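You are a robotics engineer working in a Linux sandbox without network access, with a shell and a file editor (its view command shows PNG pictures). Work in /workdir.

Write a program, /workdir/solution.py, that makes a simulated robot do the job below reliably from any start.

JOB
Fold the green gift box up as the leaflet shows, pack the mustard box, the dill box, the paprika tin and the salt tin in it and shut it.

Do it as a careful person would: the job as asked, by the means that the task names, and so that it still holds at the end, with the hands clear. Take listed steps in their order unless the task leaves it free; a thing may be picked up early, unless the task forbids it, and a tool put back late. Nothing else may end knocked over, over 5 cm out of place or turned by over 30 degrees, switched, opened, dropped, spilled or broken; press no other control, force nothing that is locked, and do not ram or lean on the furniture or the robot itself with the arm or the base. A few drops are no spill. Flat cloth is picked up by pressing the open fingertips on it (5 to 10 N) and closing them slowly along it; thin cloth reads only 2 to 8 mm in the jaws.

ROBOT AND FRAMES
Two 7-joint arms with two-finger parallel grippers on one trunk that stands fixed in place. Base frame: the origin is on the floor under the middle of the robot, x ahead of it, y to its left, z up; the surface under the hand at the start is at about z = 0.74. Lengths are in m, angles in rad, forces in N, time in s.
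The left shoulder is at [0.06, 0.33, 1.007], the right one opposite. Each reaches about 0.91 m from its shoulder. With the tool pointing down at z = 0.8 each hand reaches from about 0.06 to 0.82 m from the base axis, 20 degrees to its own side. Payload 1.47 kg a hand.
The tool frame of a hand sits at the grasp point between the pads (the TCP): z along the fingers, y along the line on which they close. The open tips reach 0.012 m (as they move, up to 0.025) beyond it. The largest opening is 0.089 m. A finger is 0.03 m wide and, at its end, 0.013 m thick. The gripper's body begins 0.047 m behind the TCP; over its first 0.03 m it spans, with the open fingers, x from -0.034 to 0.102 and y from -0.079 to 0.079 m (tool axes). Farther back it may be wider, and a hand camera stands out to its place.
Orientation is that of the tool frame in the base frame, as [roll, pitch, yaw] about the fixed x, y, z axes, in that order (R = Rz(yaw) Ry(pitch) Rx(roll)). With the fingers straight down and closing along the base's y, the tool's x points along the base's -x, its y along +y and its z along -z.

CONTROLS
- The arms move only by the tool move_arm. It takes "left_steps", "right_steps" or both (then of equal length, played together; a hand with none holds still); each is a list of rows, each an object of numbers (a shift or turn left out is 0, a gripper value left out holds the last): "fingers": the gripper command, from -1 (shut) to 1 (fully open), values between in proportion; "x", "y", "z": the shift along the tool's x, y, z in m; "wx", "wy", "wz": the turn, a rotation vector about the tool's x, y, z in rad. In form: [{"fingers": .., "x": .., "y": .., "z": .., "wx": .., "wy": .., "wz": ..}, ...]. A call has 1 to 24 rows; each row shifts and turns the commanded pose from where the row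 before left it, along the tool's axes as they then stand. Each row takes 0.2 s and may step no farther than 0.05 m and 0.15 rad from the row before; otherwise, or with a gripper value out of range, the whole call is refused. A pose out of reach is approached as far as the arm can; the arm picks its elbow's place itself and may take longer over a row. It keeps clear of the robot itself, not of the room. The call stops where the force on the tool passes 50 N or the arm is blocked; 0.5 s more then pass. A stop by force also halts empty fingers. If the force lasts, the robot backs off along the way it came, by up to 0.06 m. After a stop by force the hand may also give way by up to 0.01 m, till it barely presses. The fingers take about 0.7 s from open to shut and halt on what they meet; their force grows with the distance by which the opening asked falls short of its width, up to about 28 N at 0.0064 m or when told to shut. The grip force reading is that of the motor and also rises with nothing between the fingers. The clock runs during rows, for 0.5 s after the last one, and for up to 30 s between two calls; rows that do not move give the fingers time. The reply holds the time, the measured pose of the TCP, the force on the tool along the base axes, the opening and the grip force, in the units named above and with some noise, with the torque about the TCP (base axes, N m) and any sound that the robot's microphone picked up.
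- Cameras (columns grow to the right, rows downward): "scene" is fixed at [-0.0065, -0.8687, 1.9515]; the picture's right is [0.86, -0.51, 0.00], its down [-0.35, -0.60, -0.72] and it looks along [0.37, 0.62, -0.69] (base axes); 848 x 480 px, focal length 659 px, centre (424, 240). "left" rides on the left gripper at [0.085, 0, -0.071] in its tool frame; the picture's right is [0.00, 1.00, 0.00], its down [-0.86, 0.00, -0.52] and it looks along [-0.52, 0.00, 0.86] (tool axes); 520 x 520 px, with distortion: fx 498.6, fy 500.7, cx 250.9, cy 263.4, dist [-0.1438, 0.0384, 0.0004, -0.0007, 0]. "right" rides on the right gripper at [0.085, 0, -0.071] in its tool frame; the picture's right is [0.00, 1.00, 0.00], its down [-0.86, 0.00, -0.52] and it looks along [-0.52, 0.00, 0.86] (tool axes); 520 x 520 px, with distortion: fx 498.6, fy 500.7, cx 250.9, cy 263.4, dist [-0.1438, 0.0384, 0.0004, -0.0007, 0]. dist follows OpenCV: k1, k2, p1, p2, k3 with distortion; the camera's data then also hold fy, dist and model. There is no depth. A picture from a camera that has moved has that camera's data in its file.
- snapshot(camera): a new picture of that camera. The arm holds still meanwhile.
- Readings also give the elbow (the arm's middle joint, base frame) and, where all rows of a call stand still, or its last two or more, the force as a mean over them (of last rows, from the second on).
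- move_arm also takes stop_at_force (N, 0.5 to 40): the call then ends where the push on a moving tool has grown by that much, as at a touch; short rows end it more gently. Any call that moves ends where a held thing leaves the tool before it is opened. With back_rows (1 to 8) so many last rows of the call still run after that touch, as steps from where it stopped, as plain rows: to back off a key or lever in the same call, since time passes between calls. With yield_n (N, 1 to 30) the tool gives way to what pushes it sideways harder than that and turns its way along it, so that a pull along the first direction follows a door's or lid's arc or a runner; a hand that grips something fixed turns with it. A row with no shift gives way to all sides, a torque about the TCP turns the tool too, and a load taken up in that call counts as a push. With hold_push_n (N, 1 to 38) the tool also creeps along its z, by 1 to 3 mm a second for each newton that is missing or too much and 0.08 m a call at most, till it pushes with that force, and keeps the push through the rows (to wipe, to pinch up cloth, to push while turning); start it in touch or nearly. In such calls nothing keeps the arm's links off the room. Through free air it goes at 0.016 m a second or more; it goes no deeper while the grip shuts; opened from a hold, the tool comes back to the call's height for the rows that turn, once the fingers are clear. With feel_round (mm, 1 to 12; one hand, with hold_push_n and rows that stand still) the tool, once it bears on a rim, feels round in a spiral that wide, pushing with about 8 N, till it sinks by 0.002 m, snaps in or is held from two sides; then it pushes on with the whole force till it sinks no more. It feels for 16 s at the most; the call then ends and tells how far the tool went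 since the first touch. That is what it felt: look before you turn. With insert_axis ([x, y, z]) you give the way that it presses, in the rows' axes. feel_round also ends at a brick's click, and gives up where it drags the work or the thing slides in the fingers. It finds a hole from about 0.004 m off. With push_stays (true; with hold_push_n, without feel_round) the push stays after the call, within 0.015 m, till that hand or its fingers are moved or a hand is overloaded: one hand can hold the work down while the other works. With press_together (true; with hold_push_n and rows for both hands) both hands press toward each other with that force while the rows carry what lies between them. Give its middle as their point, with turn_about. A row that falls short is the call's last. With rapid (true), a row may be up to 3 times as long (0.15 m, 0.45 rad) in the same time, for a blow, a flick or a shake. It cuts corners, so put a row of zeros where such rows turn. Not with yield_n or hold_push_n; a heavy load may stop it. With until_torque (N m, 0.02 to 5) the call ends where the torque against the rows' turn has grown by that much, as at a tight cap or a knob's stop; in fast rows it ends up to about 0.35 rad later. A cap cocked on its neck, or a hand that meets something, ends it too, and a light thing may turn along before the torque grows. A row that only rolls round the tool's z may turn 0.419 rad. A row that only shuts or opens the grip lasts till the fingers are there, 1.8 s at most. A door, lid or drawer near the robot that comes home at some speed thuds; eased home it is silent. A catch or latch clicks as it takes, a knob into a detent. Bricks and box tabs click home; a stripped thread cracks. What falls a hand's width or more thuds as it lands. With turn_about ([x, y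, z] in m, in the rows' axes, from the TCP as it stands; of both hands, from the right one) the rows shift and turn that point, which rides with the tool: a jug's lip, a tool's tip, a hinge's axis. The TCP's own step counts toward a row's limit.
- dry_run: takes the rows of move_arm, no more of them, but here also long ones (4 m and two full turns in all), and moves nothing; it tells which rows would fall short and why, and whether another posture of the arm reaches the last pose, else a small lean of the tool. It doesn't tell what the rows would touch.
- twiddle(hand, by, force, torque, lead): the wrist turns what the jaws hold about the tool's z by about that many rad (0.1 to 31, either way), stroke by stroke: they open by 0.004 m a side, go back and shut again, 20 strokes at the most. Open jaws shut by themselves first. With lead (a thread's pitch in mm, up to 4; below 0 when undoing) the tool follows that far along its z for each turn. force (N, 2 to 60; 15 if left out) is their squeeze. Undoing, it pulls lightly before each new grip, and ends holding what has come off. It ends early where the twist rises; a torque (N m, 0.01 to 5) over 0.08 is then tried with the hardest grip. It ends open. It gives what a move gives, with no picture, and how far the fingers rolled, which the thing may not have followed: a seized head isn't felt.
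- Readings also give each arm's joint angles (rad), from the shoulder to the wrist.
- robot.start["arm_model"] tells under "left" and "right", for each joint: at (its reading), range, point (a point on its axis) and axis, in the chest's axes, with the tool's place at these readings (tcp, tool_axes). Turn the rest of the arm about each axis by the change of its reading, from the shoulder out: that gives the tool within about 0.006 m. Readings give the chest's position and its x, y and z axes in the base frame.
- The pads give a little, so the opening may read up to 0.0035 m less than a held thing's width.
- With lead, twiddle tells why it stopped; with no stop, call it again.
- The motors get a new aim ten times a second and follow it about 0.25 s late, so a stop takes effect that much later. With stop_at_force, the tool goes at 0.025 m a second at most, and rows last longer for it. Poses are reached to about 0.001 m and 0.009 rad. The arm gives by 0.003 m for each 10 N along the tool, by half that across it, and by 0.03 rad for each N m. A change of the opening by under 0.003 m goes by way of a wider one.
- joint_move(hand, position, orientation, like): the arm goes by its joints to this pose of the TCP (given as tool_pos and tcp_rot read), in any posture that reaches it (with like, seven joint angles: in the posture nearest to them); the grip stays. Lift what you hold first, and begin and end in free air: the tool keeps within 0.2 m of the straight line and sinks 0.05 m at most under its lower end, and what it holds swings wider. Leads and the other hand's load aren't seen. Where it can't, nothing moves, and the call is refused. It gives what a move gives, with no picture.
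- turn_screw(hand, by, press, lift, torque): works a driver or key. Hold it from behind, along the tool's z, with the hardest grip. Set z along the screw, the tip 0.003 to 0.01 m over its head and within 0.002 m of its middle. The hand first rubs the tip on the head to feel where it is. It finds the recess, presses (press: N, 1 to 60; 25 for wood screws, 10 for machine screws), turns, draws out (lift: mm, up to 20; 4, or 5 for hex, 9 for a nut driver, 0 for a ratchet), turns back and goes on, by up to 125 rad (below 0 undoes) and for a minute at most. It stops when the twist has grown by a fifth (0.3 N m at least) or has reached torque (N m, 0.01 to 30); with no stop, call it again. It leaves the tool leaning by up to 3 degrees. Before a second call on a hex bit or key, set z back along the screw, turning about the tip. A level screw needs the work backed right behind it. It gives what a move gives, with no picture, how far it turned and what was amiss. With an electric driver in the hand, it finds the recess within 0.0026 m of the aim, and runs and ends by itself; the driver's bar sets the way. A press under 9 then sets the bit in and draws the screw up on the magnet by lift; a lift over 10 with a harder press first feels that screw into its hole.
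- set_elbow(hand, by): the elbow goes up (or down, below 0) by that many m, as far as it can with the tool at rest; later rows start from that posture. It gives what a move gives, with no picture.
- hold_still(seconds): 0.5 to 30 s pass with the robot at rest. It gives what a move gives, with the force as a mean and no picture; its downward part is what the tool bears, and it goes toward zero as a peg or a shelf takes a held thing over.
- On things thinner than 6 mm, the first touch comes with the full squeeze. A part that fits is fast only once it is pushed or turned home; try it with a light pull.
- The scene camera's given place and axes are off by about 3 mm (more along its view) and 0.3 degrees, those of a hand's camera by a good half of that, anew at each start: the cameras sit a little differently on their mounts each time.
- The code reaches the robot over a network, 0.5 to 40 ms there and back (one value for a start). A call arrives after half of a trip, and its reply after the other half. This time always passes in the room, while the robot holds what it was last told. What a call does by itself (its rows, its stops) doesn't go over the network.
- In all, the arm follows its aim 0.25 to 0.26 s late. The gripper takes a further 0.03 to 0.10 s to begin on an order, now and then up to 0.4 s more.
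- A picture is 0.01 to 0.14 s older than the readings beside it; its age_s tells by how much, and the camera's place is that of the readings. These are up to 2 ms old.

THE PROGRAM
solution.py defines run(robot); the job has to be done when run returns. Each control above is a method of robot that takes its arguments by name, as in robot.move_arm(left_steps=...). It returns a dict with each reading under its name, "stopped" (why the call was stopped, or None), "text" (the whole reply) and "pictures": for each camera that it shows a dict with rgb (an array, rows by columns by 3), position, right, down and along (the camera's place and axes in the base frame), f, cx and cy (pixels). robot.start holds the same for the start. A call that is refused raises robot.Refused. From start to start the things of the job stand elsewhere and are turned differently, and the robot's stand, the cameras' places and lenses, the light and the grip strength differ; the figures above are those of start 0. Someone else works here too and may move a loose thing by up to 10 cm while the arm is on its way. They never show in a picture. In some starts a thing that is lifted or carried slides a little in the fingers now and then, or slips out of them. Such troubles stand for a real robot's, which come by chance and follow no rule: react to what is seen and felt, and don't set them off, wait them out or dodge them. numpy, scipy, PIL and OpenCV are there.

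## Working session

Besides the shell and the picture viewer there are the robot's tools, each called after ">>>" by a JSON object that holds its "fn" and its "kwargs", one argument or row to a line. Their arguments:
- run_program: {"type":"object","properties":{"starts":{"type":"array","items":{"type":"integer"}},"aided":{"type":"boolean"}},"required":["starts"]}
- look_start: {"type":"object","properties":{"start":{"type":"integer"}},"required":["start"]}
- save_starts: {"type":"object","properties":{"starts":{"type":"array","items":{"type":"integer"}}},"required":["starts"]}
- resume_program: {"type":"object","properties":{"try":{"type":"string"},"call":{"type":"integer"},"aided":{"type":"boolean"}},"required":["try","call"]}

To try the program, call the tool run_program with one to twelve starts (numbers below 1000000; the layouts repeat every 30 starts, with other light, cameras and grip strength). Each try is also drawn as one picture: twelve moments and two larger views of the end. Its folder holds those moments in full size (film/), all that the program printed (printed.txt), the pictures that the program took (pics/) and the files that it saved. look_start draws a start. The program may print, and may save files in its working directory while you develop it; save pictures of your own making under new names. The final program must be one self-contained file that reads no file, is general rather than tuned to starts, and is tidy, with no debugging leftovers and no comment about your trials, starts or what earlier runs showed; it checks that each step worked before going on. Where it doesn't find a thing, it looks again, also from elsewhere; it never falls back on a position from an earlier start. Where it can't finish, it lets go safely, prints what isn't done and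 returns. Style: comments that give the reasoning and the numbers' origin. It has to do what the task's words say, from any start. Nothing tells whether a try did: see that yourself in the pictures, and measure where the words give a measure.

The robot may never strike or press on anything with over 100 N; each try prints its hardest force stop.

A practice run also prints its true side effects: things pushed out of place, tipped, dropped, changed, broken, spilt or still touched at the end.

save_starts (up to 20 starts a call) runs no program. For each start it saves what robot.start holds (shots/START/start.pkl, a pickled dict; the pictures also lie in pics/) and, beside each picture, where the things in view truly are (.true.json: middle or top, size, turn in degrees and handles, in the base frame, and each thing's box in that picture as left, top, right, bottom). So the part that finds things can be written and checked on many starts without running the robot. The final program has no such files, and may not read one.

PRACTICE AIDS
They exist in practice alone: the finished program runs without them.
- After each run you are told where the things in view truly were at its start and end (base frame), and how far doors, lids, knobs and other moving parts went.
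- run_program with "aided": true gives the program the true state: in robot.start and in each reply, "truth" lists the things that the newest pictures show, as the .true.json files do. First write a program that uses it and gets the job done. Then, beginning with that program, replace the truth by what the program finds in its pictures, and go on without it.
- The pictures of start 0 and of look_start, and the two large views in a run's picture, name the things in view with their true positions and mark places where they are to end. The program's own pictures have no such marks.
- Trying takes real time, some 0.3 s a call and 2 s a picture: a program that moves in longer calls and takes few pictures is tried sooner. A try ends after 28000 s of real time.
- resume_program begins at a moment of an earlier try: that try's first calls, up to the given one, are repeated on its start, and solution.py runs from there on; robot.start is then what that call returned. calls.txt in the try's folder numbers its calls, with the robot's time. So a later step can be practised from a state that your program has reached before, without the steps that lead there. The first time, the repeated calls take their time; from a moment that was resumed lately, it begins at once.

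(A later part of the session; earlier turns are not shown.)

>>> {"fn": "run_program", "kwargs": {
  "starts": [155,156,157,158,159,161,162,163,164,165,166,167]
}}

```text
start 155: the program ran to its end; ended at 711 s after 387 calls; force stops 0; side effects: none; picture: runs/060_start155/film.png
truly, at the start (base frame, m): green gift box middle [0.56, 0.092, 0.741], turned -77.0 degrees; mustard box middle [0.64, -0.435, 0.753], turned 131.0 degrees; green gift box inside top [0.564, 0.093, 0.743], turned -77.0 degrees; dill box middle [0.626, -0.294, 0.753], turned 131.0 degrees; paprika tin middle [0.566, -0.341, 0.753], turned 122.0 degrees; salt tin middle [0.7, -0.389, 0.753], turned 122.0 degrees; seasoning tray middle [0.633, -0.365, 0.746], turned 128.0 degrees; green gift box right front ear middle [0.504, -0.045, 0.741], turned to -0.0 degrees (shut 90.0, open 0.0); green gift box front wall middle [0.476, 0.072, 0.741], turned to 0.0 degrees (shut 90.0, open 0.0); green gift box right outer wall middle [0.59, -0.034, 0.741], turned to -0.0 degrees (shut 90.0, open 0.0); green gift box right wall top middle [0.597, -0.067, 0.741], turned to 0.0 degrees (shut 90.0, open 0.0); green gift box right inner wall middle [0.605, -0.099, 0.741], turned to 0.0 degrees (shut 90.0, open 0.0); green gift box right back ear middle [0.671, -0.005, 0.741], turned to 0.0 degrees (shut 90.0, open 0.0); green gift box back wall middle [0.645, 0.112, 0.741], turned to -0.0 degrees (shut 90.0, open 0.0); green gift box left front ear middle [0.449, 0.189, 0.741], turned to -0.0 degrees (shut 90.0, open 0.0); green gift box left outer wall middle [0.53, 0.217, 0.741], turned to -0.0 degrees (shut 90.0, open 0.0)
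truly, at the end (base frame, m): green gift box middle [0.524, 0.142, 0.741], turned -91.0 degrees; green gift box left wall top middle [0.526, 0.237, 0.803], turned to 80.8 degrees (shut 90.0, open 0.0); green gift box left front ear middle [0.493, 0.238, 0.772], turned to 89.5 degrees (shut 90.0, open 0.0); green gift box left outer wall middle [0.526, 0.241, 0.772], turned to 89.6 degrees (shut 90.0, open 0.0); green gift box left inner wall middle [0.526, 0.233, 0.774], turned to 98.4 degrees (shut 90.0, open 0.0); green gift box left lid wing middle [0.525, 0.224, 0.78], turned to 102.9 degrees (shut 90.0, open 0.0); seasoning tray middle [0.633, -0.365, 0.746], turned 128.0 degrees; green gift box lid middle [0.524, 0.142, 0.802], turned to 88.9 degrees (shut 90.0, open 0.0); green gift box tuck flap middle [0.47, 0.143, 0.775], turned to 90.6 degrees (shut 90.0, open 0.0); green gift box front wall middle [0.466, 0.143, 0.772], turned to 87.6 degrees (shut 90.0, open 0.0); green gift box back wall middle [0.58, 0.141, 0.772], turned to 91.3 degrees (shut 90.0, open 0.0)
truly, parts that move: green gift box right front ear turns from 90 (shut) to 0 (open) degrees: -0 at the start, -42.1 to 154 on the way, 89.5 at the end; green gift box front wall turns from 90 (shut) to 0 (open) degrees: 0 at the start, 0 to 150.3 on the way, 87.6 at the end; green gift box right outer wall turns from 90 (shut) to 0 (open) degrees: -0 at the start, -0 to 90.4 on the way, 89.6 at the end; green gift box right wall top turns from 90 (shut) to 0 (open) degrees: 0 at the start, -0.2 to 99.4 on the way, 83.5 at the end; green gift box right inner wall turns from 90 (shut) to 0 (open) degrees: 0 at the start, -0.2 to 109.9 on the way, 95.8 at the end; green gift box right back ear turns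 from 90 (shut) to 0 (open) degrees: 0 at the start, -77.3 to 151.5 on the way, 89.5 at the end; green gift box back wall turns from 90 (shut) to 0 (open) degrees: -0 at the start, -0 to 162 on the way, 91.3 at the end; green gift box left front ear turns from 90 (shut) to 0 (open) degrees: -0 at the start, -42.1 to 153 on the way, 89.5 at the end
The box is folded, packed and shut.

start 156: the program ran to its end; ended at 745 s after 408 calls; force stops 0; side effects: none; picture: runs/060_start156/film.png
truly, at the start (base frame, m): green gift box middle [0.594, 0.296, 0.741], turned -31.0 degrees; mustard box middle [0.689, -0.214, 0.753], turned -64.0 degrees; green gift box inside top [0.596, 0.299, 0.743], turned -31.0 degrees; dill box middle [0.665, -0.354, 0.753], turned -64.0 degrees; paprika tin middle [0.735, -0.325, 0.753], turned -73.0 degrees; salt tin middle [0.619, -0.243, 0.753], turned -73.0 degrees; green gift box front wall middle [0.549, 0.222, 0.741], turned to 0.0 degrees (shut 90.0, open 0.0); green gift box left front ear middle [0.447, 0.285, 0.741], turned to -0.0 degrees (shut 90.0, open 0.0); green gift box right front ear middle [0.652, 0.16, 0.741], turned to -0.0 degrees (shut 90.0, open 0.0); green gift box left outer wall middle [0.484, 0.363, 0.741], turned to -0.0 degrees (shut 90.0, open 0.0); green gift box left wall top middle [0.455, 0.38, 0.741], turned to -0.0 degrees (shut 90.0, open 0.0); seasoning tray middle [0.677, -0.284, 0.746], turned -67.0 degrees; green gift box left inner wall middle [0.426, 0.398, 0.741], turned to -0.0 degrees (shut 90.0, open 0.0); green gift box right outer wall middle [0.704, 0.229, 0.741], turned to -0.0 degrees (shut 90.0, open 0.0); green gift box left back ear middle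 [0.536, 0.431, 0.741], turned to 0.0 degrees (shut 90.0, open 0.0); green gift box back wall middle [0.639, 0.37, 0.741], turned to -0.0 degrees (shut 90.0, open 0.0)
truly, at the end (base frame, m): green gift box middle [0.527, 0.165, 0.741], turned -92.0 degrees; green gift box left wall top middle [0.53, 0.26, 0.803], turned to 83.1 degrees (shut 90.0, open 0.0); green gift box left front ear middle [0.497, 0.261, 0.772], turned to 89.5 degrees (shut 90.0, open 0.0); green gift box left outer wall middle [0.53, 0.263, 0.772], turned to 89.6 degrees (shut 90.0, open 0.0); green gift box left inner wall middle [0.53, 0.256, 0.773], turned to 96.2 degrees (shut 90.0, open 0.0); green gift box left lid wing middle [0.529, 0.247, 0.78], turned to 103.0 degrees (shut 90.0, open 0.0); green gift box lid middle [0.527, 0.165, 0.802], turned to 89.6 degrees (shut 90.0, open 0.0); green gift box tuck flap middle [0.473, 0.167, 0.774], turned to 89.9 degrees (shut 90.0, open 0.0); green gift box front wall middle [0.469, 0.167, 0.772], turned to 86.8 degrees (shut 90.0, open 0.0); red napkin middle [0.616, -0.646, 0.762]; green gift box back wall middle [0.583, 0.163, 0.772], turned to 91.3 degrees (shut 90.0, open 0.0); seasoning tray middle [0.677, -0.284, 0.746], turned -67.0 degrees
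truly, parts that move: green gift box front wall turns from 90 (shut) to 0 (open) degrees: 0 at the start, 0 to 149.7 on the way, 86.8 at the end; green gift box left front ear turns from 90 (shut) to 0 (open) degrees: -0 at the start, -39.5 to 154.2 on the way, 89.5 at the end; green gift box right front ear turns from 90 (shut) to 0 (open) degrees: -0 at the start, -39.5 to 150.7 on the way, 89.5 at the end; green gift box left outer wall turns from 90 (shut) to 0 (open) degrees: -0 at the start, -1.7 to 90.4 on the way, 89.6 at the end; green gift box left wall top turns from 90 (shut) to 0 (open) degrees: -0 at the start, -0 to 99.3 on the way, 83.1 at the end; green gift box left inner wall turns from 90 (shut) to 0 (open) degrees: -0 at the start, -0 to 110.3 on the way, 96.2 at the end; green gift box right outer wall turns from 90 (shut) to 0 (open) degrees: -0 at the start, -0 to 90.4 on the way, 89.6 at the end; green gift box left back ear turns from 90 (shut) to 0 (open) degrees: 0 at the start, -78.5 to 153.1 on the way, 89.5 at the end
The box is folded, packed and shut.

start 157: the program ran to its end; ended at 790 s after 436 calls; force stops 0; side effects: none; picture: runs/060_start157/film.png
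truly, at the start (base frame, m): green gift box middle [0.575, 0.326, 0.741], turned -86.0 degrees; mustard box middle [0.738, -0.123, 0.753], turned 160.0 degrees; green gift box inside top [0.579, 0.326, 0.743], turned -86.0 degrees; dill box middle [0.656, -0.006, 0.753], turned 160.0 degrees; paprika tin middle [0.627, -0.076, 0.753], turned 151.0 degrees; salt tin middle [0.767, -0.053, 0.753], turned 151.0 degrees; green gift box front wall middle [0.488, 0.319, 0.741], turned to 0.0 degrees (shut 90.0, open 0.0); green gift box right front ear middle [0.498, 0.2, 0.741], turned to -0.0 degrees (shut 90.0, open 0.0); green gift box left front ear middle [0.48, 0.439, 0.741], turned to -0.0 degrees (shut 90.0, open 0.0); green gift box right outer wall middle [0.584, 0.197, 0.741], turned to -0.0 degrees (shut 90.0, open 0.0); green gift box right wall top middle [0.587, 0.163, 0.741], turned to 0.0 degrees (shut 90.0, open 0.0); green gift box left outer wall middle [0.565, 0.454, 0.741], turned to -0.0 degrees (shut 90.0, open 0.0); green gift box right inner wall middle [0.589, 0.13, 0.741], turned to 0.0 degrees (shut 90.0, open 0.0); green gift box back wall middle [0.662, 0.332, 0.741], turned to -0.0 degrees (shut 90.0, open 0.0); green gift box left wall top middle [0.563, 0.488, 0.741], turned to 0.0 degrees (shut 90.0, open 0.0); green gift box right back ear middle [0.669, 0.213, 0.741], turned to 0.0 degrees (shut 90.0, open 0.0)
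truly, at the end (base frame, m): green gift box middle [0.519, 0.182, 0.741], turned -91.0 degrees; green gift box left wall top middle [0.52, 0.277, 0.803], turned to 81.8 degrees (shut 90.0, open 0.0); green gift box left outer wall middle [0.52, 0.281, 0.772], turned to 89.6 degrees (shut 90.0, open 0.0); green gift box left inner wall middle [0.52, 0.274, 0.773], turned to 97.4 degrees (shut 90.0, open 0.0); green gift box left lid wing middle [0.52, 0.264, 0.78], turned to 103.1 degrees (shut 90.0, open 0.0); green gift box lid middle [0.519, 0.182, 0.801], turned to 89.8 degrees (shut 90.0, open 0.0); green gift box tuck flap middle [0.465, 0.183, 0.773], turned to 89.8 degrees (shut 90.0, open 0.0); green gift box front wall middle [0.462, 0.183, 0.772], turned to 89.1 degrees (shut 90.0, open 0.0); red napkin middle [0.616, -0.646, 0.762]; green gift box back wall middle [0.574, 0.181, 0.772], turned to 91.3 degrees (shut 90.0, open 0.0); green gift box right wall top middle [0.517, 0.087, 0.803], turned to 80.7 degrees (shut 90.0, open 0.0)
truly, parts that move: green gift box front wall turns from 90 (shut) to 0 (open) degrees: 0 at the start, 0 to 145.8 on the way, 89.1 at the end; green gift box right front ear turns from 90 (shut) to 0 (open) degrees: -0 at the start, -26.1 to 154.4 on the way, 89.5 at the end; green gift box left front ear turns from 90 (shut) to 0 (open) degrees: -0 at the start, -26.1 to 152.9 on the way, 89.5 at the end; green gift box right outer wall turns from 90 (shut) to 0 (open) degrees: -0 at the start, -0 to 90.4 on the way, 89.6 at the end; green gift box right wall top turns from 90 (shut) to 0 (open) degrees: 0 at the start, 0 to 99 on the way, 80.7 at the end; green gift box left outer wall turns from 90 (shut) to 0 (open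) degrees: -0 at the start, -0.6 to 90.4 on the way, 89.6 at the end; green gift box right inner wall turns from 90 (shut) to 0 (open) degrees: 0 at the start, 0 to 109.7 on the way, 98.5 at the end; green gift box back wall turns from 90 (shut) to 0 (open) degrees: -0 at the start, -0 to 162.1 on the way, 91.3 at the end
The box is folded, packed and shut.

start 158: the program ran to its end; ended at 1028 s after 522 calls; force stops 2, the hardest at 50 N; side effects: none; picture: runs/060_start158/film.png
truly, at the start (base frame, m): green gift box middle [0.59, 0.11, 0.741], turned -118.0 degrees; mustard box middle [0.661, -0.234, 0.753], turned -90.0 degrees; green gift box inside top [0.594, 0.108, 0.743], turned -118.0 degrees; dill box middle [0.579, -0.35, 0.753], turned -90.0 degrees; paprika tin middle [0.655, -0.354, 0.753], turned -99.0 degrees; salt tin middle [0.585, -0.23, 0.753], turned -99.0 degrees; green gift box right front ear middle [0.458, 0.044, 0.741], turned to -0.0 degrees (shut 90.0, open 0.0); green gift box right wall top middle [0.514, -0.034, 0.741], turned to 0.0 degrees (shut 90.0, open 0.0); green gift box right outer wall middle [0.53, -0.004, 0.741], turned to -0.0 degrees (shut 90.0, open 0.0); green gift box right inner wall middle [0.499, -0.063, 0.741], turned to 0.0 degrees (shut 90.0, open 0.0); green gift box front wall middle [0.513, 0.151, 0.741], turned to 0.0 degrees (shut 90.0, open 0.0); green gift box right back ear middle [0.61, -0.036, 0.741], turned to 0.0 degrees (shut 90.0, open 0.0); seasoning tray middle [0.62, -0.292, 0.746], turned -93.0 degrees; green gift box left front ear middle [0.57, 0.256, 0.741], turned to -0.0 degrees (shut 90.0, open 0.0); green gift box back wall middle [0.667, 0.07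, 0.741], turned to -0.0 degrees (shut 90.0, open 0.0)
truly, at the end (base frame, m): green gift box middle [0.525, 0.201, 0.741], turned -92.0 degrees; green gift box left wall top middle [0.527, 0.296, 0.803], turned to 79.9 degrees (shut 90.0, open 0.0); green gift box left front ear middle [0.494, 0.297, 0.772], turned to 89.5 degrees (shut 90.0, open 0.0); green gift box left lid wing middle [0.524, 0.283, 0.788], turned to 103.1 degrees (shut 90.0, open 0.0); green gift box left outer wall middle [0.527, 0.299, 0.772], turned to 89.6 degrees (shut 90.0, open 0.0); green gift box left inner wall middle [0.527, 0.292, 0.774], turned to 99.3 degrees (shut 90.0, open 0.0); green gift box tuck flap middle [0.47, 0.202, 0.789], turned to 96.1 degrees (shut 90.0, open 0.0); green gift box lid middle [0.525, 0.201, 0.809], turned to 81.7 degrees (shut 90.0, open 0.0); green gift box front wall middle [0.466, 0.202, 0.772], turned to 87.1 degrees (shut 90.0, open 0.0); seasoning tray middle [0.62, -0.292, 0.746], turned -93.0 degrees; green gift box back wall middle [0.58, 0.199, 0.772], turned to 91.3 degrees (shut 90.0, open 0.0); green gift box right wall top middle [0.522, 0.106, 0.803], turned to 83.5 degrees (shut 90.0, open 0.0); green gift box right front ear middle [0.489, 0.107, 0.772], turned to 89.5 degrees (shut 90.0, open 0.0); green gift box right inner wall middle [0.522, 0.109, 0.773], turned to 95.8 degrees (shut 90.0, open 0.0)
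truly, parts that move: green gift box right front ear turns from 90 (shut) to 0 (open) degrees: -0 at the start, -44.7 to 155.9 on the way, 89.5 at the end; green gift box right wall top turns from 90 (shut) to 0 (open) degrees: 0 at the start, 0 to 97.2 on the way, 83.5 at the end; green gift box right outer wall turns from 90 (shut) to 0 (open) degrees: -0 at the start, -0 to 90.4 on the way, 89.6 at the end; green gift box right inner wall turns from 90 (shut) to 0 (open) degrees: 0 at the start, 0 to 107.8 on the way, 95.8 at the end; green gift box front wall turns from 90 (shut) to 0 (open) degrees: 0 at the start, 0 to 150.8 on the way, 87.1 at the end; green gift box right back ear turns from 90 (shut) to 0 (open) degrees: 0 at the start, -78.8 to 154.4 on the way, 89.5 at the end; green gift box left front ear turns from 90 (shut) to 0 (open) degrees: -0 at the start, -44.7 to 150.8 on the way, 89.5 at the end; green gift box back wall turns from 90 (shut) to 0 (open) degrees: -0 at the start, -0 to 162.6 on the way, 91.3 at the end
Stopped, as it did not come out as it should. Not done: shut the lid.

start 159: the program ran to its end; ended at 721 s after 396 calls; force stops 2, the hardest at 50 N; side effects: none; picture: runs/060_start159/film.png
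truly, at the start (base frame, m): green gift box middle [0.558, 0.167, 0.741], turned -75.0 degrees; mustard box middle [0.634, -0.146, 0.753], turned 25.0 degrees; green gift box inside top [0.562, 0.168, 0.743], turned -75.0 degrees; dill box middle [0.774, -0.172, 0.753], turned 25.0 degrees; paprika tin middle [0.746, -0.102, 0.753], turned 16.0 degrees; salt tin middle [0.663, -0.217, 0.753], turned 16.0 degrees; green gift box left front ear middle [0.445, 0.261, 0.741], turned to -0.0 degrees (shut 90.0, open 0.0); green gift box front wall middle [0.474, 0.145, 0.741], turned to 0.0 degrees (shut 90.0, open 0.0); green gift box left outer wall middle [0.525, 0.291, 0.741], turned to -0.0 degrees (shut 90.0, open 0.0); green gift box left wall top middle [0.517, 0.324, 0.741], turned to 0.0 degrees (shut 90.0, open 0.0); green gift box left inner wall middle [0.508, 0.356, 0.741], turned to 0.0 degrees (shut 90.0, open 0.0); green gift box right front ear middle [0.505, 0.029, 0.741], turned to -0.0 degrees (shut 90.0, open 0.0); green gift box left back ear middle [0.61, 0.304, 0.741], turned to 0.0 degrees (shut 90.0, open 0.0); green gift box back wall middle [0.642, 0.188, 0.741], turned to -0.0 degrees (shut 90.0, open 0.0); green gift box right outer wall middle [0.59, 0.042, 0.741], turned to -0.0 degrees (shut 90.0, open 0.0); green gift box right wall top middle [0.599, 0.009, 0.741], turned to 0.0 degrees (shut 90.0, open 0.0)
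truly, at the end (base frame, m): green gift box middle [0.523, 0.158, 0.741], turned -90.0 degrees; green gift box left wall top middle [0.522, 0.253, 0.803], turned to 79.9 degrees (shut 90.0, open 0.0); green gift box left front ear middle [0.489, 0.253, 0.772], turned to 89.5 degrees (shut 90.0, open 0.0); green gift box left outer wall middle [0.522, 0.256, 0.772], turned to 89.6 degrees (shut 90.0, open 0.0); green gift box left inner wall middle [0.522, 0.249, 0.774], turned to 99.4 degrees (shut 90.0, open 0.0); green gift box left lid wing middle [0.523, 0.24, 0.778], turned to 103.1 degrees (shut 90.0, open 0.0); green gift box lid middle [0.523, 0.158, 0.8], turned to 91.1 degrees (shut 90.0, open 0.0); green gift box front wall middle [0.464, 0.158, 0.772], turned to 86.6 degrees (shut 90.0, open 0.0); green gift box tuck flap middle [0.469, 0.158, 0.771], turned to 88.4 degrees (shut 90.0, open 0.0); green gift box back wall middle [0.578, 0.158, 0.772], turned to 91.3 degrees (shut 90.0, open 0.0)
truly, parts that move: green gift box left front ear turns from 90 (shut) to 0 (open) degrees: -0 at the start, -27.9 to 155.1 on the way, 89.5 at the end; green gift box front wall turns from 90 (shut) to 0 (open) degrees: 0 at the start, 0 to 147 on the way, 86.6 at the end; green gift box left outer wall turns from 90 (shut) to 0 (open) degrees: -0 at the start, -1.7 to 90.4 on the way, 89.6 at the end; green gift box left wall top turns from 90 (shut) to 0 (open) degrees: 0 at the start, -0.1 to 99.1 on the way, 79.9 at the end; green gift box left inner wall turns from 90 (shut) to 0 (open) degrees: 0 at the start, -0.1 to 110.6 on the way, 99.4 at the end; green gift box right front ear turns from 90 (shut) to 0 (open) degrees: -0 at the start, -27.9 to 152.2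 on the way, 89.5 at the end; green gift box left back ear turns from 90 (shut) to 0 (open) degrees: 0 at the start, -78.7 to 151.3 on the way, 89.5 at the end; green gift box back wall turns from 90 (shut) to 0 (open) degrees: -0 at the start, -0 to 162.4 on the way, 91.3 at the end
The box is folded, packed and shut.

start 161: the program ran to its end; ended at 753 s after 407 calls; force stops 0; side effects: none; picture: runs/060_start161/film.png
truly, at the start (base frame, m): green gift box middle [0.504, 0.209, 0.741], turned -135.0 degrees; mustard box middle [0.683, -0.314, 0.753], turned -172.0 degrees; green gift box inside top [0.507, 0.206, 0.743], turned -135.0 degrees; dill box middle [0.556, -0.25, 0.753], turned -172.0 degrees; paprika tin middle [0.563, -0.326, 0.753], turned 179.0 degrees; salt tin middle [0.676, -0.239, 0.753], turned 179.0 degrees; green gift box right outer wall middle [0.414, 0.117, 0.741], turned to -0.0 degrees (shut 90.0, open 0.0); green gift box right back ear middle [0.481, 0.063, 0.741], turned to 0.0 degrees (shut 90.0, open 0.0); green gift box right wall top middle [0.39, 0.093, 0.741], turned to 0.0 degrees (shut 90.0, open 0.0); green gift box right inner wall middle [0.367, 0.069, 0.741], turned to 0.0 degrees (shut 90.0, open 0.0); green gift box back wall middle [0.566, 0.147, 0.741], turned to -0.0 degrees (shut 90.0, open 0.0); green gift box right front ear middle [0.359, 0.183, 0.741], turned to -0.0 degrees (shut 90.0, open 0.0); green gift box right lid wing middle [0.551, 0.009, 0.741], turned to 0.0 degrees (shut 90.0, open 0.0); green gift box front wall middle [0.443, 0.269, 0.741], turned to 0.0 degrees (shut 90.0, open 0.0); green gift box lid middle [0.627, 0.087, 0.741], turned to -0.0 degrees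 (shut 90.0, open 0.0); seasoning tray middle [0.619, -0.282, 0.746], turned -175.0 degrees
truly, at the end (base frame, m): green gift box middle [0.44, 0.14, 0.741], turned -91.0 degrees; green gift box left wall top middle [0.441, 0.235, 0.803], turned to 84.5 degrees (shut 90.0, open 0.0); green gift box left outer wall middle [0.441, 0.238, 0.772], turned to 89.6 degrees (shut 90.0, open 0.0); green gift box left inner wall middle [0.441, 0.231, 0.773], turned to 94.8 degrees (shut 90.0, open 0.0); green gift box left lid wing middle [0.442, 0.222, 0.779], turned to 103.1 degrees (shut 90.0, open 0.0); green gift box lid middle [0.44, 0.14, 0.801], turned to 90.7 degrees (shut 90.0, open 0.0); red napkin middle [0.516, -0.696, 0.762]; green gift box front wall middle [0.383, 0.141, 0.772], turned to 89.1 degrees (shut 90.0, open 0.0); green gift box tuck flap middle [0.386, 0.141, 0.772], turned to 88.9 degrees (shut 90.0, open 0.0); seasoning tray middle [0.619, -0.282, 0.746], turned -175.0 degrees; green gift box back wall middle [0.496, 0.139, 0.772], turned to 91.3 degrees (shut 90.0, open 0.0)
truly, parts that move: green gift box right outer wall turns from 90 (shut) to 0 (open) degrees: -0 at the start, -0 to 90.4 on the way, 89.6 at the end; green gift box right back ear turns from 90 (shut) to 0 (open) degrees: 0 at the start, -77.2 to 90 on the way, 89.5 at the end; green gift box right wall top turns from 90 (shut) to 0 (open) degrees: 0 at the start, 0 to 97.5 on the way, 82.2 at the end; green gift box right inner wall turns from 90 (shut) to 0 (open) degrees: 0 at the start, 0 to 108.5 on the way, 97.1 at the end; green gift box back wall turns from 90 (shut) to 0 (open) degrees: -0 at the start, -0 to 162 on the way, 91.3 at the end; green gift box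 right front ear turns from 90 (shut) to 0 (open) degrees: -0 at the start, -44.4 to 151.7 on the way, 89.5 at the end; green gift box right lid wing turns from 90 (shut) to 0 (open) degrees: 0 at the start, -0.1 to 172 on the way, 103.2 at the end; green gift box front wall turns from 90 (shut) to 0 (open) degrees: 0 at the start, 0 to 150.9 on the way, 89.1 at the end
The box is folded, packed and shut.

start 162: the program ran to its end; ended at 729 s after 404 calls; force stops 1, the hardest at 50 N; side effects: none; picture: runs/060_start162/film.png
truly, at the start (base frame, m): green gift box middle [0.547, 0.198, 0.741], turned -80.0 degrees; mustard box middle [0.753, -0.125, 0.753], turned -125.0 degrees; green gift box inside top [0.551, 0.198, 0.743], turned -80.0 degrees; dill box middle [0.62, -0.174, 0.753], turned -125.0 degrees; paprika tin middle [0.68, -0.22, 0.753], turned -134.0 degrees; salt tin middle [0.693, -0.079, 0.753], turned -134.0 degrees; green gift box front wall middle [0.462, 0.182, 0.741], turned to 0.0 degrees (shut 90.0, open 0.0); green gift box right front ear middle [0.484, 0.065, 0.741], turned to -0.0 degrees (shut 90.0, open 0.0); green gift box left front ear middle [0.442, 0.301, 0.741], turned to -0.0 degrees (shut 90.0, open 0.0); green gift box right outer wall middle [0.57, 0.071, 0.741], turned to -0.0 degrees (shut 90.0, open 0.0); green gift box left outer wall middle [0.525, 0.325, 0.741], turned to -0.0 degrees (shut 90.0, open 0.0); green gift box right wall top middle [0.576, 0.037, 0.741], turned to 0.0 degrees (shut 90.0, open 0.0); green gift box back wall middle [0.633, 0.213, 0.741], turned to -0.0 degrees (shut 90.0, open 0.0); green gift box left wall top middle [0.519, 0.358, 0.741], turned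 to 0.0 degrees (shut 90.0, open 0.0); green gift box right inner wall middle [0.582, 0.005, 0.741], turned to 0.0 degrees (shut 90.0, open 0.0); green gift box right back ear middle [0.653, 0.095, 0.741], turned to 0.0 degrees (shut 90.0, open 0.0)
truly, at the end (base frame, m): green gift box middle [0.477, 0.14, 0.741], turned -92.0 degrees; green gift box left wall top middle [0.48, 0.235, 0.803], turned to 82.4 degrees (shut 90.0, open 0.0); green gift box left outer wall middle [0.48, 0.238, 0.772], turned to 89.6 degrees (shut 90.0, open 0.0); green gift box left inner wall middle [0.48, 0.231, 0.773], turned to 96.9 degrees (shut 90.0, open 0.0); green gift box left lid wing middle [0.48, 0.222, 0.778], turned to 103.0 degrees (shut 90.0, open 0.0); green gift box lid middle [0.478, 0.14, 0.8], turned to 91.1 degrees (shut 90.0, open 0.0); green gift box front wall middle [0.42, 0.141, 0.772], turned to 89.1 degrees (shut 90.0, open 0.0); green gift box tuck flap middle [0.423, 0.141, 0.771], turned to 88.4 degrees (shut 90.0, open 0.0); green gift box back wall middle [0.533, 0.138, 0.772], turned to 91.3 degrees (shut 90.0, open 0.0)
truly, parts that move: green gift box front wall turns from 90 (shut) to 0 (open) degrees: 0 at the start, 0 to 150.8 on the way, 89.1 at the end; green gift box right front ear turns from 90 (shut) to 0 (open) degrees: -0 at the start, -45.8 to 155.6 on the way, 89.5 at the end; green gift box left front ear turns from 90 (shut) to 0 (open) degrees: -0 at the start, -45.8 to 152.6 on the way, 89.5 at the end; green gift box right outer wall turns from 90 (shut) to 0 (open) degrees: -0 at the start, -0 to 90.4 on the way, 89.6 at the end; green gift box left outer wall turns from 90 (shut) to 0 (open) degrees: -0 at the start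, -1.7 to 90.4 on the way, 89.6 at the end; green gift box right wall top turns from 90 (shut) to 0 (open) degrees: 0 at the start, -0.1 to 99.3 on the way, 83.2 at the end; green gift box back wall turns from 90 (shut) to 0 (open) degrees: -0 at the start, -0 to 161.8 on the way, 91.3 at the end; green gift box left wall top turns from 90 (shut) to 0 (open) degrees: 0 at the start, -0.1 to 99.4 on the way, 82.4 at the end
The box is folded, packed and shut.

start 163: the program ran to its end; ended at 776 s after 427 calls; force stops 0; side effects: none; picture: runs/060_start163/film.png
truly, at the start (base frame, m): green gift box middle [0.575, 0.347, 0.741], turned -111.0 degrees; mustard box middle [0.524, -0.257, 0.753], turned 98.0 degrees; green gift box inside top [0.579, 0.345, 0.743], turned -111.0 degrees; dill box middle [0.59, -0.131, 0.753], turned 98.0 degrees; paprika tin middle [0.514, -0.138, 0.753], turned 89.0 degrees; salt tin middle [0.599, -0.251, 0.753], turned 89.0 degrees; green gift box right inner wall middle [0.507, 0.163, 0.741], turned to 0.0 degrees (shut 90.0, open 0.0); green gift box right wall top middle [0.518, 0.194, 0.741], turned to 0.0 degrees (shut 90.0, open 0.0); green gift box right front ear middle [0.453, 0.265, 0.741], turned to -0.0 degrees (shut 90.0, open 0.0); green gift box right outer wall middle [0.53, 0.226, 0.741], turned to -0.0 degrees (shut 90.0, open 0.0); green gift box right back ear middle [0.614, 0.204, 0.741], turned to 0.0 degrees (shut 90.0, open 0.0); seasoning tray middle [0.557, -0.194, 0.746], turned 95.0 degrees; green gift box front wall middle [0.494, 0.377, 0.741], turned to 0.0 degrees (shut 90.0, open 0.0); green gift box right lid wing middle [0.699, 0.183, 0.741], turned to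 0.0 degrees (shut 90.0, open 0.0); green gift box back wall middle [0.657, 0.316, 0.741], turned to -0.0 degrees (shut 90.0, open 0.0); green gift box lid middle [0.737, 0.286, 0.741], turned to -0.0 degrees (shut 90.0, open 0.0)
truly, at the end (base frame, m): green gift box middle [0.489, 0.138, 0.741], turned -91.0 degrees; green gift box left wall top middle [0.49, 0.233, 0.803], turned to 84.5 degrees (shut 90.0, open 0.0); green gift box left outer wall middle [0.49, 0.236, 0.772], turned to 89.6 degrees (shut 90.0, open 0.0); green gift box left inner wall middle [0.49, 0.229, 0.773], turned to 94.8 degrees (shut 90.0, open 0.0); green gift box left lid wing middle [0.49, 0.22, 0.779], turned to 103.0 degrees (shut 90.0, open 0.0); red napkin middle [0.566, -0.646, 0.762]; green gift box lid middle [0.489, 0.138, 0.801], turned to 90.5 degrees (shut 90.0, open 0.0); green gift box front wall middle [0.432, 0.139, 0.772], turned to 89.1 degrees (shut 90.0, open 0.0); green gift box tuck flap middle [0.435, 0.139, 0.772], turned to 89.1 degrees (shut 90.0, open 0.0); seasoning tray middle [0.557, -0.194, 0.746], turned 95.0 degrees; green gift box back wall middle [0.544, 0.137, 0.772], turned to 91.3 degrees (shut 90.0, open 0.0)
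truly, parts that move: green gift box right inner wall turns from 90 (shut) to 0 (open) degrees: 0 at the start, 0 to 110.3 on the way, 98 at the end; green gift box right wall top turns from 90 (shut) to 0 (open) degrees: 0 at the start, 0 to 99.1 on the way, 81.2 at the end; green gift box right front ear turns from 90 (shut) to 0 (open) degrees: -0 at the start, -40.5 to 151.2 on the way, 89.5 at the end; green gift box right outer wall turns from 90 (shut) to 0 (open) degrees: -0 at the start, -0 to 90.4 on the way, 89.6 at the end; green gift box right back ear turns from 90 (shut) to 0 (open) degrees: 0 at the start, -76.5 to 153.3 on the way, 89.5 at the end; green gift box front wall turns from 90 (shut) to 0 (open) degrees: 0 at the start, 0 to 149.9 on the way, 89.1 at the end; green gift box right lid wing turns from 90 (shut) to 0 (open) degrees: 0 at the start, 0 to 172 on the way, 103.2 at the end; green gift box back wall turns from 90 (shut) to 0 (open) degrees: -0 at the start, -0 to 161.8 on the way, 91.3 at the end
The box is folded, packed and shut.

start 164: the program ran to its end; ended at 733 s after 400 calls; force stops 0; side effects: none; picture: runs/060_start164/film.png
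truly, at the start (base frame, m): green gift box middle [0.569, 0.252, 0.741], turned -98.0 degrees; mustard box middle [0.683, -0.102, 0.753], turned -46.0 degrees; green gift box inside top [0.573, 0.252, 0.743], turned -98.0 degrees; dill box middle [0.703, -0.242, 0.753], turned -46.0 degrees; paprika tin middle [0.761, -0.193, 0.753], turned -55.0 degrees; salt tin middle [0.625, -0.152, 0.753], turned -55.0 degrees; green gift box right front ear middle [0.469, 0.145, 0.741], turned to -0.0 degrees (shut 90.0, open 0.0); green gift box right outer wall middle [0.552, 0.124, 0.741], turned to -0.0 degrees (shut 90.0, open 0.0); green gift box right wall top middle [0.548, 0.091, 0.741], turned to 0.0 degrees (shut 90.0, open 0.0); green gift box front wall middle [0.483, 0.264, 0.741], turned to 0.0 degrees (shut 90.0, open 0.0); green gift box right inner wall middle [0.544, 0.058, 0.741], turned to 0.0 degrees (shut 90.0, open 0.0); green gift box right back ear middle [0.638, 0.122, 0.741], turned to 0.0 degrees (shut 90.0, open 0.0); green gift box back wall middle [0.656, 0.241, 0.741], turned to -0.0 degrees (shut 90.0, open 0.0); green gift box left front ear middle [0.5, 0.382, 0.741], turned to -0.0 degrees (shut 90.0, open 0.0); green gift box left outer wall middle [0.586, 0.38, 0.741], turned to -0.0 degrees (shut 90.0, open 0.0); seasoning tray middle [0.693, -0.172, 0.746], turned -49.0 degrees
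truly, at the end (base frame, m): green gift box middle [0.519, 0.178, 0.741], turned -91.0 degrees; green gift box left wall top middle [0.521, 0.273, 0.803], turned to 83.6 degrees (shut 90.0, open 0.0); green gift box left front ear middle [0.487, 0.274, 0.772], turned to 89.5 degrees (shut 90.0, open 0.0); green gift box left outer wall middle [0.521, 0.277, 0.772], turned to 89.6 degrees (shut 90.0, open 0.0); green gift box left inner wall middle [0.52, 0.269, 0.773], turned to 95.7 degrees (shut 90.0, open 0.0); green gift box left lid wing middle [0.521, 0.26, 0.778], turned to 103.1 degrees (shut 90.0, open 0.0); green gift box lid middle [0.519, 0.178, 0.8], turned to 91.1 degrees (shut 90.0, open 0.0); green gift box front wall middle [0.461, 0.179, 0.772], turned to 86.3 degrees (shut 90.0, open 0.0); green gift box tuck flap middle [0.465, 0.179, 0.771], turned to 88.4 degrees (shut 90.0, open 0.0); green gift box back wall middle [0.575, 0.177, 0.772], turned to 91.3 degrees (shut 90.0, open 0.0); red napkin middle [0.616, -0.696, 0.762]
truly, parts that move: green gift box right front ear turns from 90 (shut) to 0 (open) degrees: -0 at the start, -38 to 153.5 on the way, 89.5 at the end; green gift box right outer wall turns from 90 (shut) to 0 (open) degrees: -0 at the start, -0 to 90.4 on the way, 89.6 at the end; green gift box right wall top turns from 90 (shut) to 0 (open) degrees: 0 at the start, 0 to 99 on the way, 80.6 at the end; green gift box front wall turns from 90 (shut) to 0 (open) degrees: 0 at the start, 0 to 149.9 on the way, 86.3 at the end; green gift box right inner wall turns from 90 (shut) to 0 (open) degrees: 0 at the start, 0 to 109.4 on the way, 98.6 at the end; green gift box right back ear turns from 90 (shut) to 0 (open) degrees: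 0 at the start, -78.8 to 151.7 on the way, 89.5 at the end; green gift box back wall turns from 90 (shut) to 0 (open) degrees: -0 at the start, -0 to 162.6 on the way, 91.3 at the end; green gift box left front ear turns from 90 (shut) to 0 (open) degrees: -0 at the start, -38 to 155.1 on the way, 89.5 at the end
The box is folded, packed and shut.

start 165: the program ran to its end; ended at 736 s after 404 calls; force stops 0; side effects: none; picture: runs/060_start165/film.png
truly, at the start (base frame, m): green gift box middle [0.548, 0.232, 0.741], turned -103.0 degrees; mustard box middle [0.609, -0.131, 0.753], turned 27.0 degrees; green gift box inside top [0.552, 0.231, 0.743], turned -103.0 degrees; dill box middle [0.75, -0.152, 0.753], turned 27.0 degrees; paprika tin middle [0.719, -0.082, 0.753], turned 18.0 degrees; salt tin middle [0.64, -0.201, 0.753], turned 18.0 degrees; green gift box back wall middle [0.632, 0.211, 0.741], turned to -0.0 degrees (shut 90.0, open 0.0); green gift box front wall middle [0.463, 0.252, 0.741], turned to 0.0 degrees (shut 90.0, open 0.0); green gift box left back ear middle [0.659, 0.328, 0.741], turned to 0.0 degrees (shut 90.0, open 0.0); green gift box left outer wall middle [0.578, 0.357, 0.741], turned to -0.0 degrees (shut 90.0, open 0.0); green gift box right back ear middle [0.603, 0.095, 0.741], turned to 0.0 degrees (shut 90.0, open 0.0); green gift box right outer wall middle [0.518, 0.106, 0.741], turned to -0.0 degrees (shut 90.0, open 0.0); green gift box lid middle [0.715, 0.191, 0.741], turned to -0.0 degrees (shut 90.0, open 0.0); green gift box left wall top middle [0.586, 0.39, 0.741], turned to 0.0 degrees (shut 90.0, open 0.0); green gift box left front ear middle [0.492, 0.368, 0.741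], turned to -0.0 degrees (shut 90.0, open 0.0); green gift box right wall top middle [0.51, 0.073, 0.741], turned to 0.0 degrees (shut 90.0, open 0.0)
truly, at the end (base frame, m): green gift box middle [0.536, 0.142, 0.741], turned -91.0 degrees; green gift box left wall top middle [0.538, 0.238, 0.803], turned to 82.1 degrees (shut 90.0, open 0.0); green gift box left outer wall middle [0.538, 0.241, 0.772], turned to 89.6 degrees (shut 90.0, open 0.0); green gift box left inner wall middle [0.537, 0.234, 0.773], turned to 97.1 degrees (shut 90.0, open 0.0); green gift box left lid wing middle [0.537, 0.224, 0.78], turned to 103.1 degrees (shut 90.0, open 0.0); green gift box tuck flap middle [0.482, 0.144, 0.775], turned to 90.5 degrees (shut 90.0, open 0.0); green gift box lid middle [0.536, 0.142, 0.802], turned to 89.1 degrees (shut 90.0, open 0.0); green gift box front wall middle [0.479, 0.144, 0.772], turned to 89.1 degrees (shut 90.0, open 0.0)
truly, parts that move: green gift box back wall turns from 90 (shut) to 0 (open) degrees: -0 at the start, -0 to 162.1 on the way, 91.3 at the end; green gift box front wall turns from 90 (shut) to 0 (open) degrees: 0 at the start, 0 to 151.9 on the way, 89.1 at the end; green gift box left back ear turns from 90 (shut) to 0 (open) degrees: 0 at the start, -77.6 to 154.4 on the way, 89.5 at the end; green gift box left outer wall turns from 90 (shut) to 0 (open) degrees: -0 at the start, -1.8 to 90.4 on the way, 89.6 at the end; green gift box right back ear turns from 90 (shut) to 0 (open) degrees: 0 at the start, -77.6 to 151.3 on the way, 89.5 at the end; green gift box right outer wall turns from 90 (shut) to 0 (open) degrees: -0 at the start, -0 to 90.4 on the way, 89.6 at the end; green gift box lid turns from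 90 (shut) to 0 (open) degrees: -0 at the start, -72.6 to 89.1 on the way, 89.1 at the end; green gift box left wall top turns from 90 (shut) to 0 (open) degrees: 0 at the start, -0.1 to 99.1 on the way, 82.1 at the end
The box is folded, packed and shut.

start 166: the program ran to its end; ended at 820 s after 439 calls; force stops 1, the hardest at 50 N; side effects: none; picture: runs/060_start166/film.png
truly, at the start (base frame, m): green gift box middle [0.526, 0.138, 0.741], turned 35.0 degrees; mustard box middle [0.627, -0.094, 0.753], turned -41.0 degrees; green gift box inside top [0.524, 0.141, 0.743], turned 35.0 degrees; dill box middle [0.66, -0.232, 0.753], turned -41.0 degrees; paprika tin middle [0.713, -0.178, 0.753], turned -50.0 degrees; salt tin middle [0.574, -0.148, 0.753], turned -50.0 degrees; green gift box back wall middle [0.476, 0.209, 0.741], turned to -0.0 degrees (shut 90.0, open 0.0); green gift box lid middle [0.426, 0.279, 0.741], turned to -0.0 degrees (shut 90.0, open 0.0); green gift box left back ear middle [0.379, 0.138, 0.741], turned to 0.0 degrees (shut 90.0, open 0.0); green gift box left lid wing middle [0.337, 0.216, 0.741], turned to -0.0 degrees (shut 90.0, open 0.0); green gift box right back ear middle [0.574, 0.277, 0.741], turned to 0.0 degrees (shut 90.0, open 0.0); green gift box right lid wing middle [0.515, 0.342, 0.741], turned to 0.0 degrees (shut 90.0, open 0.0); green gift box left outer wall middle [0.421, 0.063, 0.741], turned to -0.0 degrees (shut 90.0, open 0.0); green gift box tuck flap middle [0.379, 0.345, 0.741], turned to 0.0 degrees (shut 90.0, open 0.0); green gift box left wall top middle [0.393, 0.044, 0.741], turned to -0.0 degrees (shut 90.0, open 0.0); green gift box right outer wall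 middle [0.631, 0.213, 0.741], turned to -0.0 degrees (shut 90.0, open 0.0)
truly, at the end (base frame, m): green gift box middle [0.486, 0.137, 0.741], turned -90.0 degrees; green gift box left wall top middle [0.487, 0.232, 0.803], turned to 83.7 degrees (shut 90.0, open 0.0); green gift box left outer wall middle [0.487, 0.235, 0.772], turned to 89.6 degrees (shut 90.0, open 0.0); green gift box left inner wall middle [0.487, 0.228, 0.773], turned to 95.6 degrees (shut 90.0, open 0.0); green gift box left lid wing middle [0.487, 0.218, 0.779], turned to 103.1 degrees (shut 90.0, open 0.0); green gift box lid middle [0.486, 0.137, 0.801], turned to 90.3 degrees (shut 90.0, open 0.0); green gift box tuck flap middle [0.432, 0.137, 0.772], turned to 89.3 degrees (shut 90.0, open 0.0); green gift box front wall middle [0.429, 0.137, 0.772], turned to 89.1 degrees (shut 90.0, open 0.0); green gift box back wall middle [0.542, 0.136, 0.772], turned to 91.3 degrees (shut 90.0, open 0.0)
truly, parts that move: green gift box back wall turns from 90 (shut) to 0 (open) degrees: -0 at the start, -0 to 162.5 on the way, 91.3 at the end; green gift box lid turns from 90 (shut) to 0 (open) degrees: -0 at the start, -71.4 to 90.3 on the way, 90.3 at the end; green gift box left back ear turns from 90 (shut) to 0 (open) degrees: 0 at the start, -78.8 to 153.2 on the way, 89.5 at the end; green gift box left lid wing turns from 90 (shut) to 0 (open) degrees: -0 at the start, -0 to 172 on the way, 103.1 at the end; green gift box right back ear turns from 90 (shut) to 0 (open) degrees: 0 at the start, -78.8 to 153.3 on the way, 89.5 at the end; green gift box right lid wing turns from 90 (shut) to 0 (open) degrees: 0 at the start, -0.2 to 172 on the way, 103.3 at the end; green gift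 box left outer wall turns from 90 (shut) to 0 (open) degrees: -0 at the start, -1.7 to 90.4 on the way, 89.6 at the end; green gift box tuck flap turns from 90 (shut) to 0 (open) degrees: 0 at the start, -7.4 to 107.5 on the way, 89.3 at the end
The box is folded, packed and shut.

start 167: the program ran to its end; ended at 746 s after 411 calls; force stops 0; side effects: none; picture: runs/060_start167/film.png
truly, at the start (base frame, m): green gift box middle [0.551, 0.143, 0.741], turned -107.0 degrees; mustard box middle [0.567, -0.27, 0.753], turned -16.0 degrees; green gift box inside top [0.554, 0.142, 0.743], turned -107.0 degrees; dill box middle [0.657, -0.38, 0.753], turned -16.0 degrees; paprika tin middle [0.681, -0.308, 0.753], turned -25.0 degrees; salt tin middle [0.543, -0.342, 0.753], turned -25.0 degrees; green gift box right front ear middle [0.434, 0.054, 0.741], turned to -0.0 degrees (shut 90.0, open 0.0); green gift box right outer wall middle [0.513, 0.02, 0.741], turned to -0.0 degrees (shut 90.0, open 0.0); green gift box right wall top middle [0.503, -0.013, 0.741], turned to 0.0 degrees (shut 90.0, open 0.0); green gift box right inner wall middle [0.493, -0.044, 0.741], turned to 0.0 degrees (shut 90.0, open 0.0); green gift box front wall middle [0.468, 0.169, 0.741], turned to 0.0 degrees (shut 90.0, open 0.0); green gift box right back ear middle [0.597, 0.003, 0.741], turned to 0.0 degrees (shut 90.0, open 0.0); green gift box back wall middle [0.634, 0.118, 0.741], turned to -0.0 degrees (shut 90.0, open 0.0); seasoning tray middle [0.612, -0.325, 0.746], turned -19.0 degrees; green gift box left front ear middle [0.504, 0.283, 0.741], turned to -0.0 degrees (shut 90.0, open 0.0); green gift box right lid wing middle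 [0.684, -0.012, 0.741], turned to 0.0 degrees (shut 90.0, open 0.0)
truly, at the end (base frame, m): green gift box middle [0.527, 0.142, 0.741], turned -91.0 degrees; green gift box left wall top middle [0.529, 0.237, 0.803], turned to 82.7 degrees (shut 90.0, open 0.0); green gift box left front ear middle [0.497, 0.237, 0.771], turned to 89.5 degrees (shut 90.0, open 0.0); green gift box left outer wall middle [0.529, 0.24, 0.772], turned to 89.6 degrees (shut 90.0, open 0.0); green gift box left inner wall middle [0.529, 0.233, 0.773], turned to 96.6 degrees (shut 90.0, open 0.0); green gift box left lid wing middle [0.529, 0.223, 0.779], turned to 103.1 degrees (shut 90.0, open 0.0); seasoning tray middle [0.613, -0.319, 0.746], turned -19.0 degrees; green gift box lid middle [0.527, 0.142, 0.801], turned to 90.6 degrees (shut 90.0, open 0.0); green gift box front wall middle [0.469, 0.143, 0.772], turned to 88.2 degrees (shut 90.0, open 0.0); green gift box tuck flap middle [0.473, 0.143, 0.772], turned to 89.0 degrees (shut 90.0, open 0.0); red napkin middle [0.616, -0.696, 0.762]
truly, parts that move: green gift box right front ear turns from 90 (shut) to 0 (open) degrees: -0 at the start, -46.6 to 154 on the way, 89.5 at the end; green gift box right outer wall turns from 90 (shut) to 0 (open) degrees: -0 at the start, -0 to 90.4 on the way, 89.6 at the end; green gift box right wall top turns from 90 (shut) to 0 (open) degrees: 0 at the start, 0 to 99.2 on the way, 82.2 at the end; green gift box right inner wall turns from 90 (shut) to 0 (open) degrees: 0 at the start, 0 to 109.1 on the way, 97 at the end; green gift box front wall turns from 90 (shut) to 0 (open) degrees: 0 at the start, 0 to 151.5 on the way, 88.2 at the end; green gift box right back ear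 turns from 90 (shut) to 0 (open) degrees: 0 at the start, -76.4 to 153.6 on the way, 89.5 at the end; green gift box back wall turns from 90 (shut) to 0 (open) degrees: -0 at the start, -0 to 161.7 on the way, 91.3 at the end; green gift box left front ear turns from 90 (shut) to 0 (open) degrees: -0 at the start, -46.6 to 155.4 on the way, 89.5 at the end
The box is folded, packed and shut.
```

```bash
cd /workdir; grep -E "STEP|FAILED|PACKED|STOP|VISION|heard" runs/060_start158/log.txt | cut -c1-170 | tail -40; echo; awk '/STEP pack the mustard/{f=1} f' runs/060_start158/log.txt | grep -E "@|SURVEY|STEP" | cut -c1-170 | head -60
```

```text
STEP raise the front wall call 15 cpu15
FAILED the front wall's edge has slipped off the fingers
STEP lift the back wall call 64 cpu25
STEP crease the back wall call 101 cpu30
STEP fold in the left ears call 123 cpu32
STEP fold in the right ears call 161 cpu34
STEP lift the right side wall call 191 cpu35
STEP roll the right side wall over the ears call 208 cpu36
   STOP stopped in row 3 (left hand): the force on the tool passed its limit at 50 N (the readings are from 
   TEXT heard: click, click
STEP lift the left side wall call 229 cpu36
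STEP roll the left side wall over the ears call 252 cpu38
   STOP stopped in row 2 (right hand): the force on the tool passed its limit at 50 N (the readings are from
   TEXT heard: click, click
STEP pack the mustard box call 273 cpu38
PACKED mustard box False True
FAILED the mustard box does not stay where it was seen
PACKED mustard box False True
FAILED the mustard box does not stay where it was seen
STEP pack the dill box call 355 cpu124
STEP pack the paprika tin call 373 cpu126
STEP pack the salt tin call 391 cpu128
STEP bend the lid's wings and tuck flap call 408 cpu130
STEP shut the lid call 447 cpu132

STEP pack the mustard box call 273 cpu38
SURVEY 528,197,-91  l=-39(?) cpu0.5
SURVEY 524,196,-90  l=-39(?) cpu0.7
SURVEY 523,196,-90  l=-39(?) cpu0.5
SURVEY 524,196,-90  l=-39(?) cpu0.5
STEP pack the dill box call 355 cpu124
SURVEY 523,196,-90  l=-39(?) cpu0.5
STEP pack the paprika tin call 373 cpu126
SURVEY 523,197,-90  l=-39(?) cpu0.5
STEP pack the salt tin call 391 cpu128
SURVEY 524,197,-90  l=-39(?) cpu0.4
STEP bend the lid's wings and tuck flap call 408 cpu130
SURVEY 527,200,-91  llw=104(?) rlw=104(?) tf=61(?) l=8(?) cpu0.9
STEP shut the lid call 447 cpu132
SURVEY 527,202,-91  l=90(?) tf=89(?) llw=103(?) rlw=103(?) cpu1.1
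SURVEY 527,202,-91  l=93(?) tf=89(?) llw=103(?) rlw=103(?) cpu0.9
SURVEY 526,202,-91  l=91(?) tf=89(?) llw=103(?) rlw=103(?) cpu0.9
SURVEY 526,201,-91  l=90(?) tf=90(?) llw=103(?) rlw=103(?) cpu0.9
SURVEY 525,202,-91  l=90(?) tf=89(?) llw=103(?) rlw=103(?) cpu1.0
```

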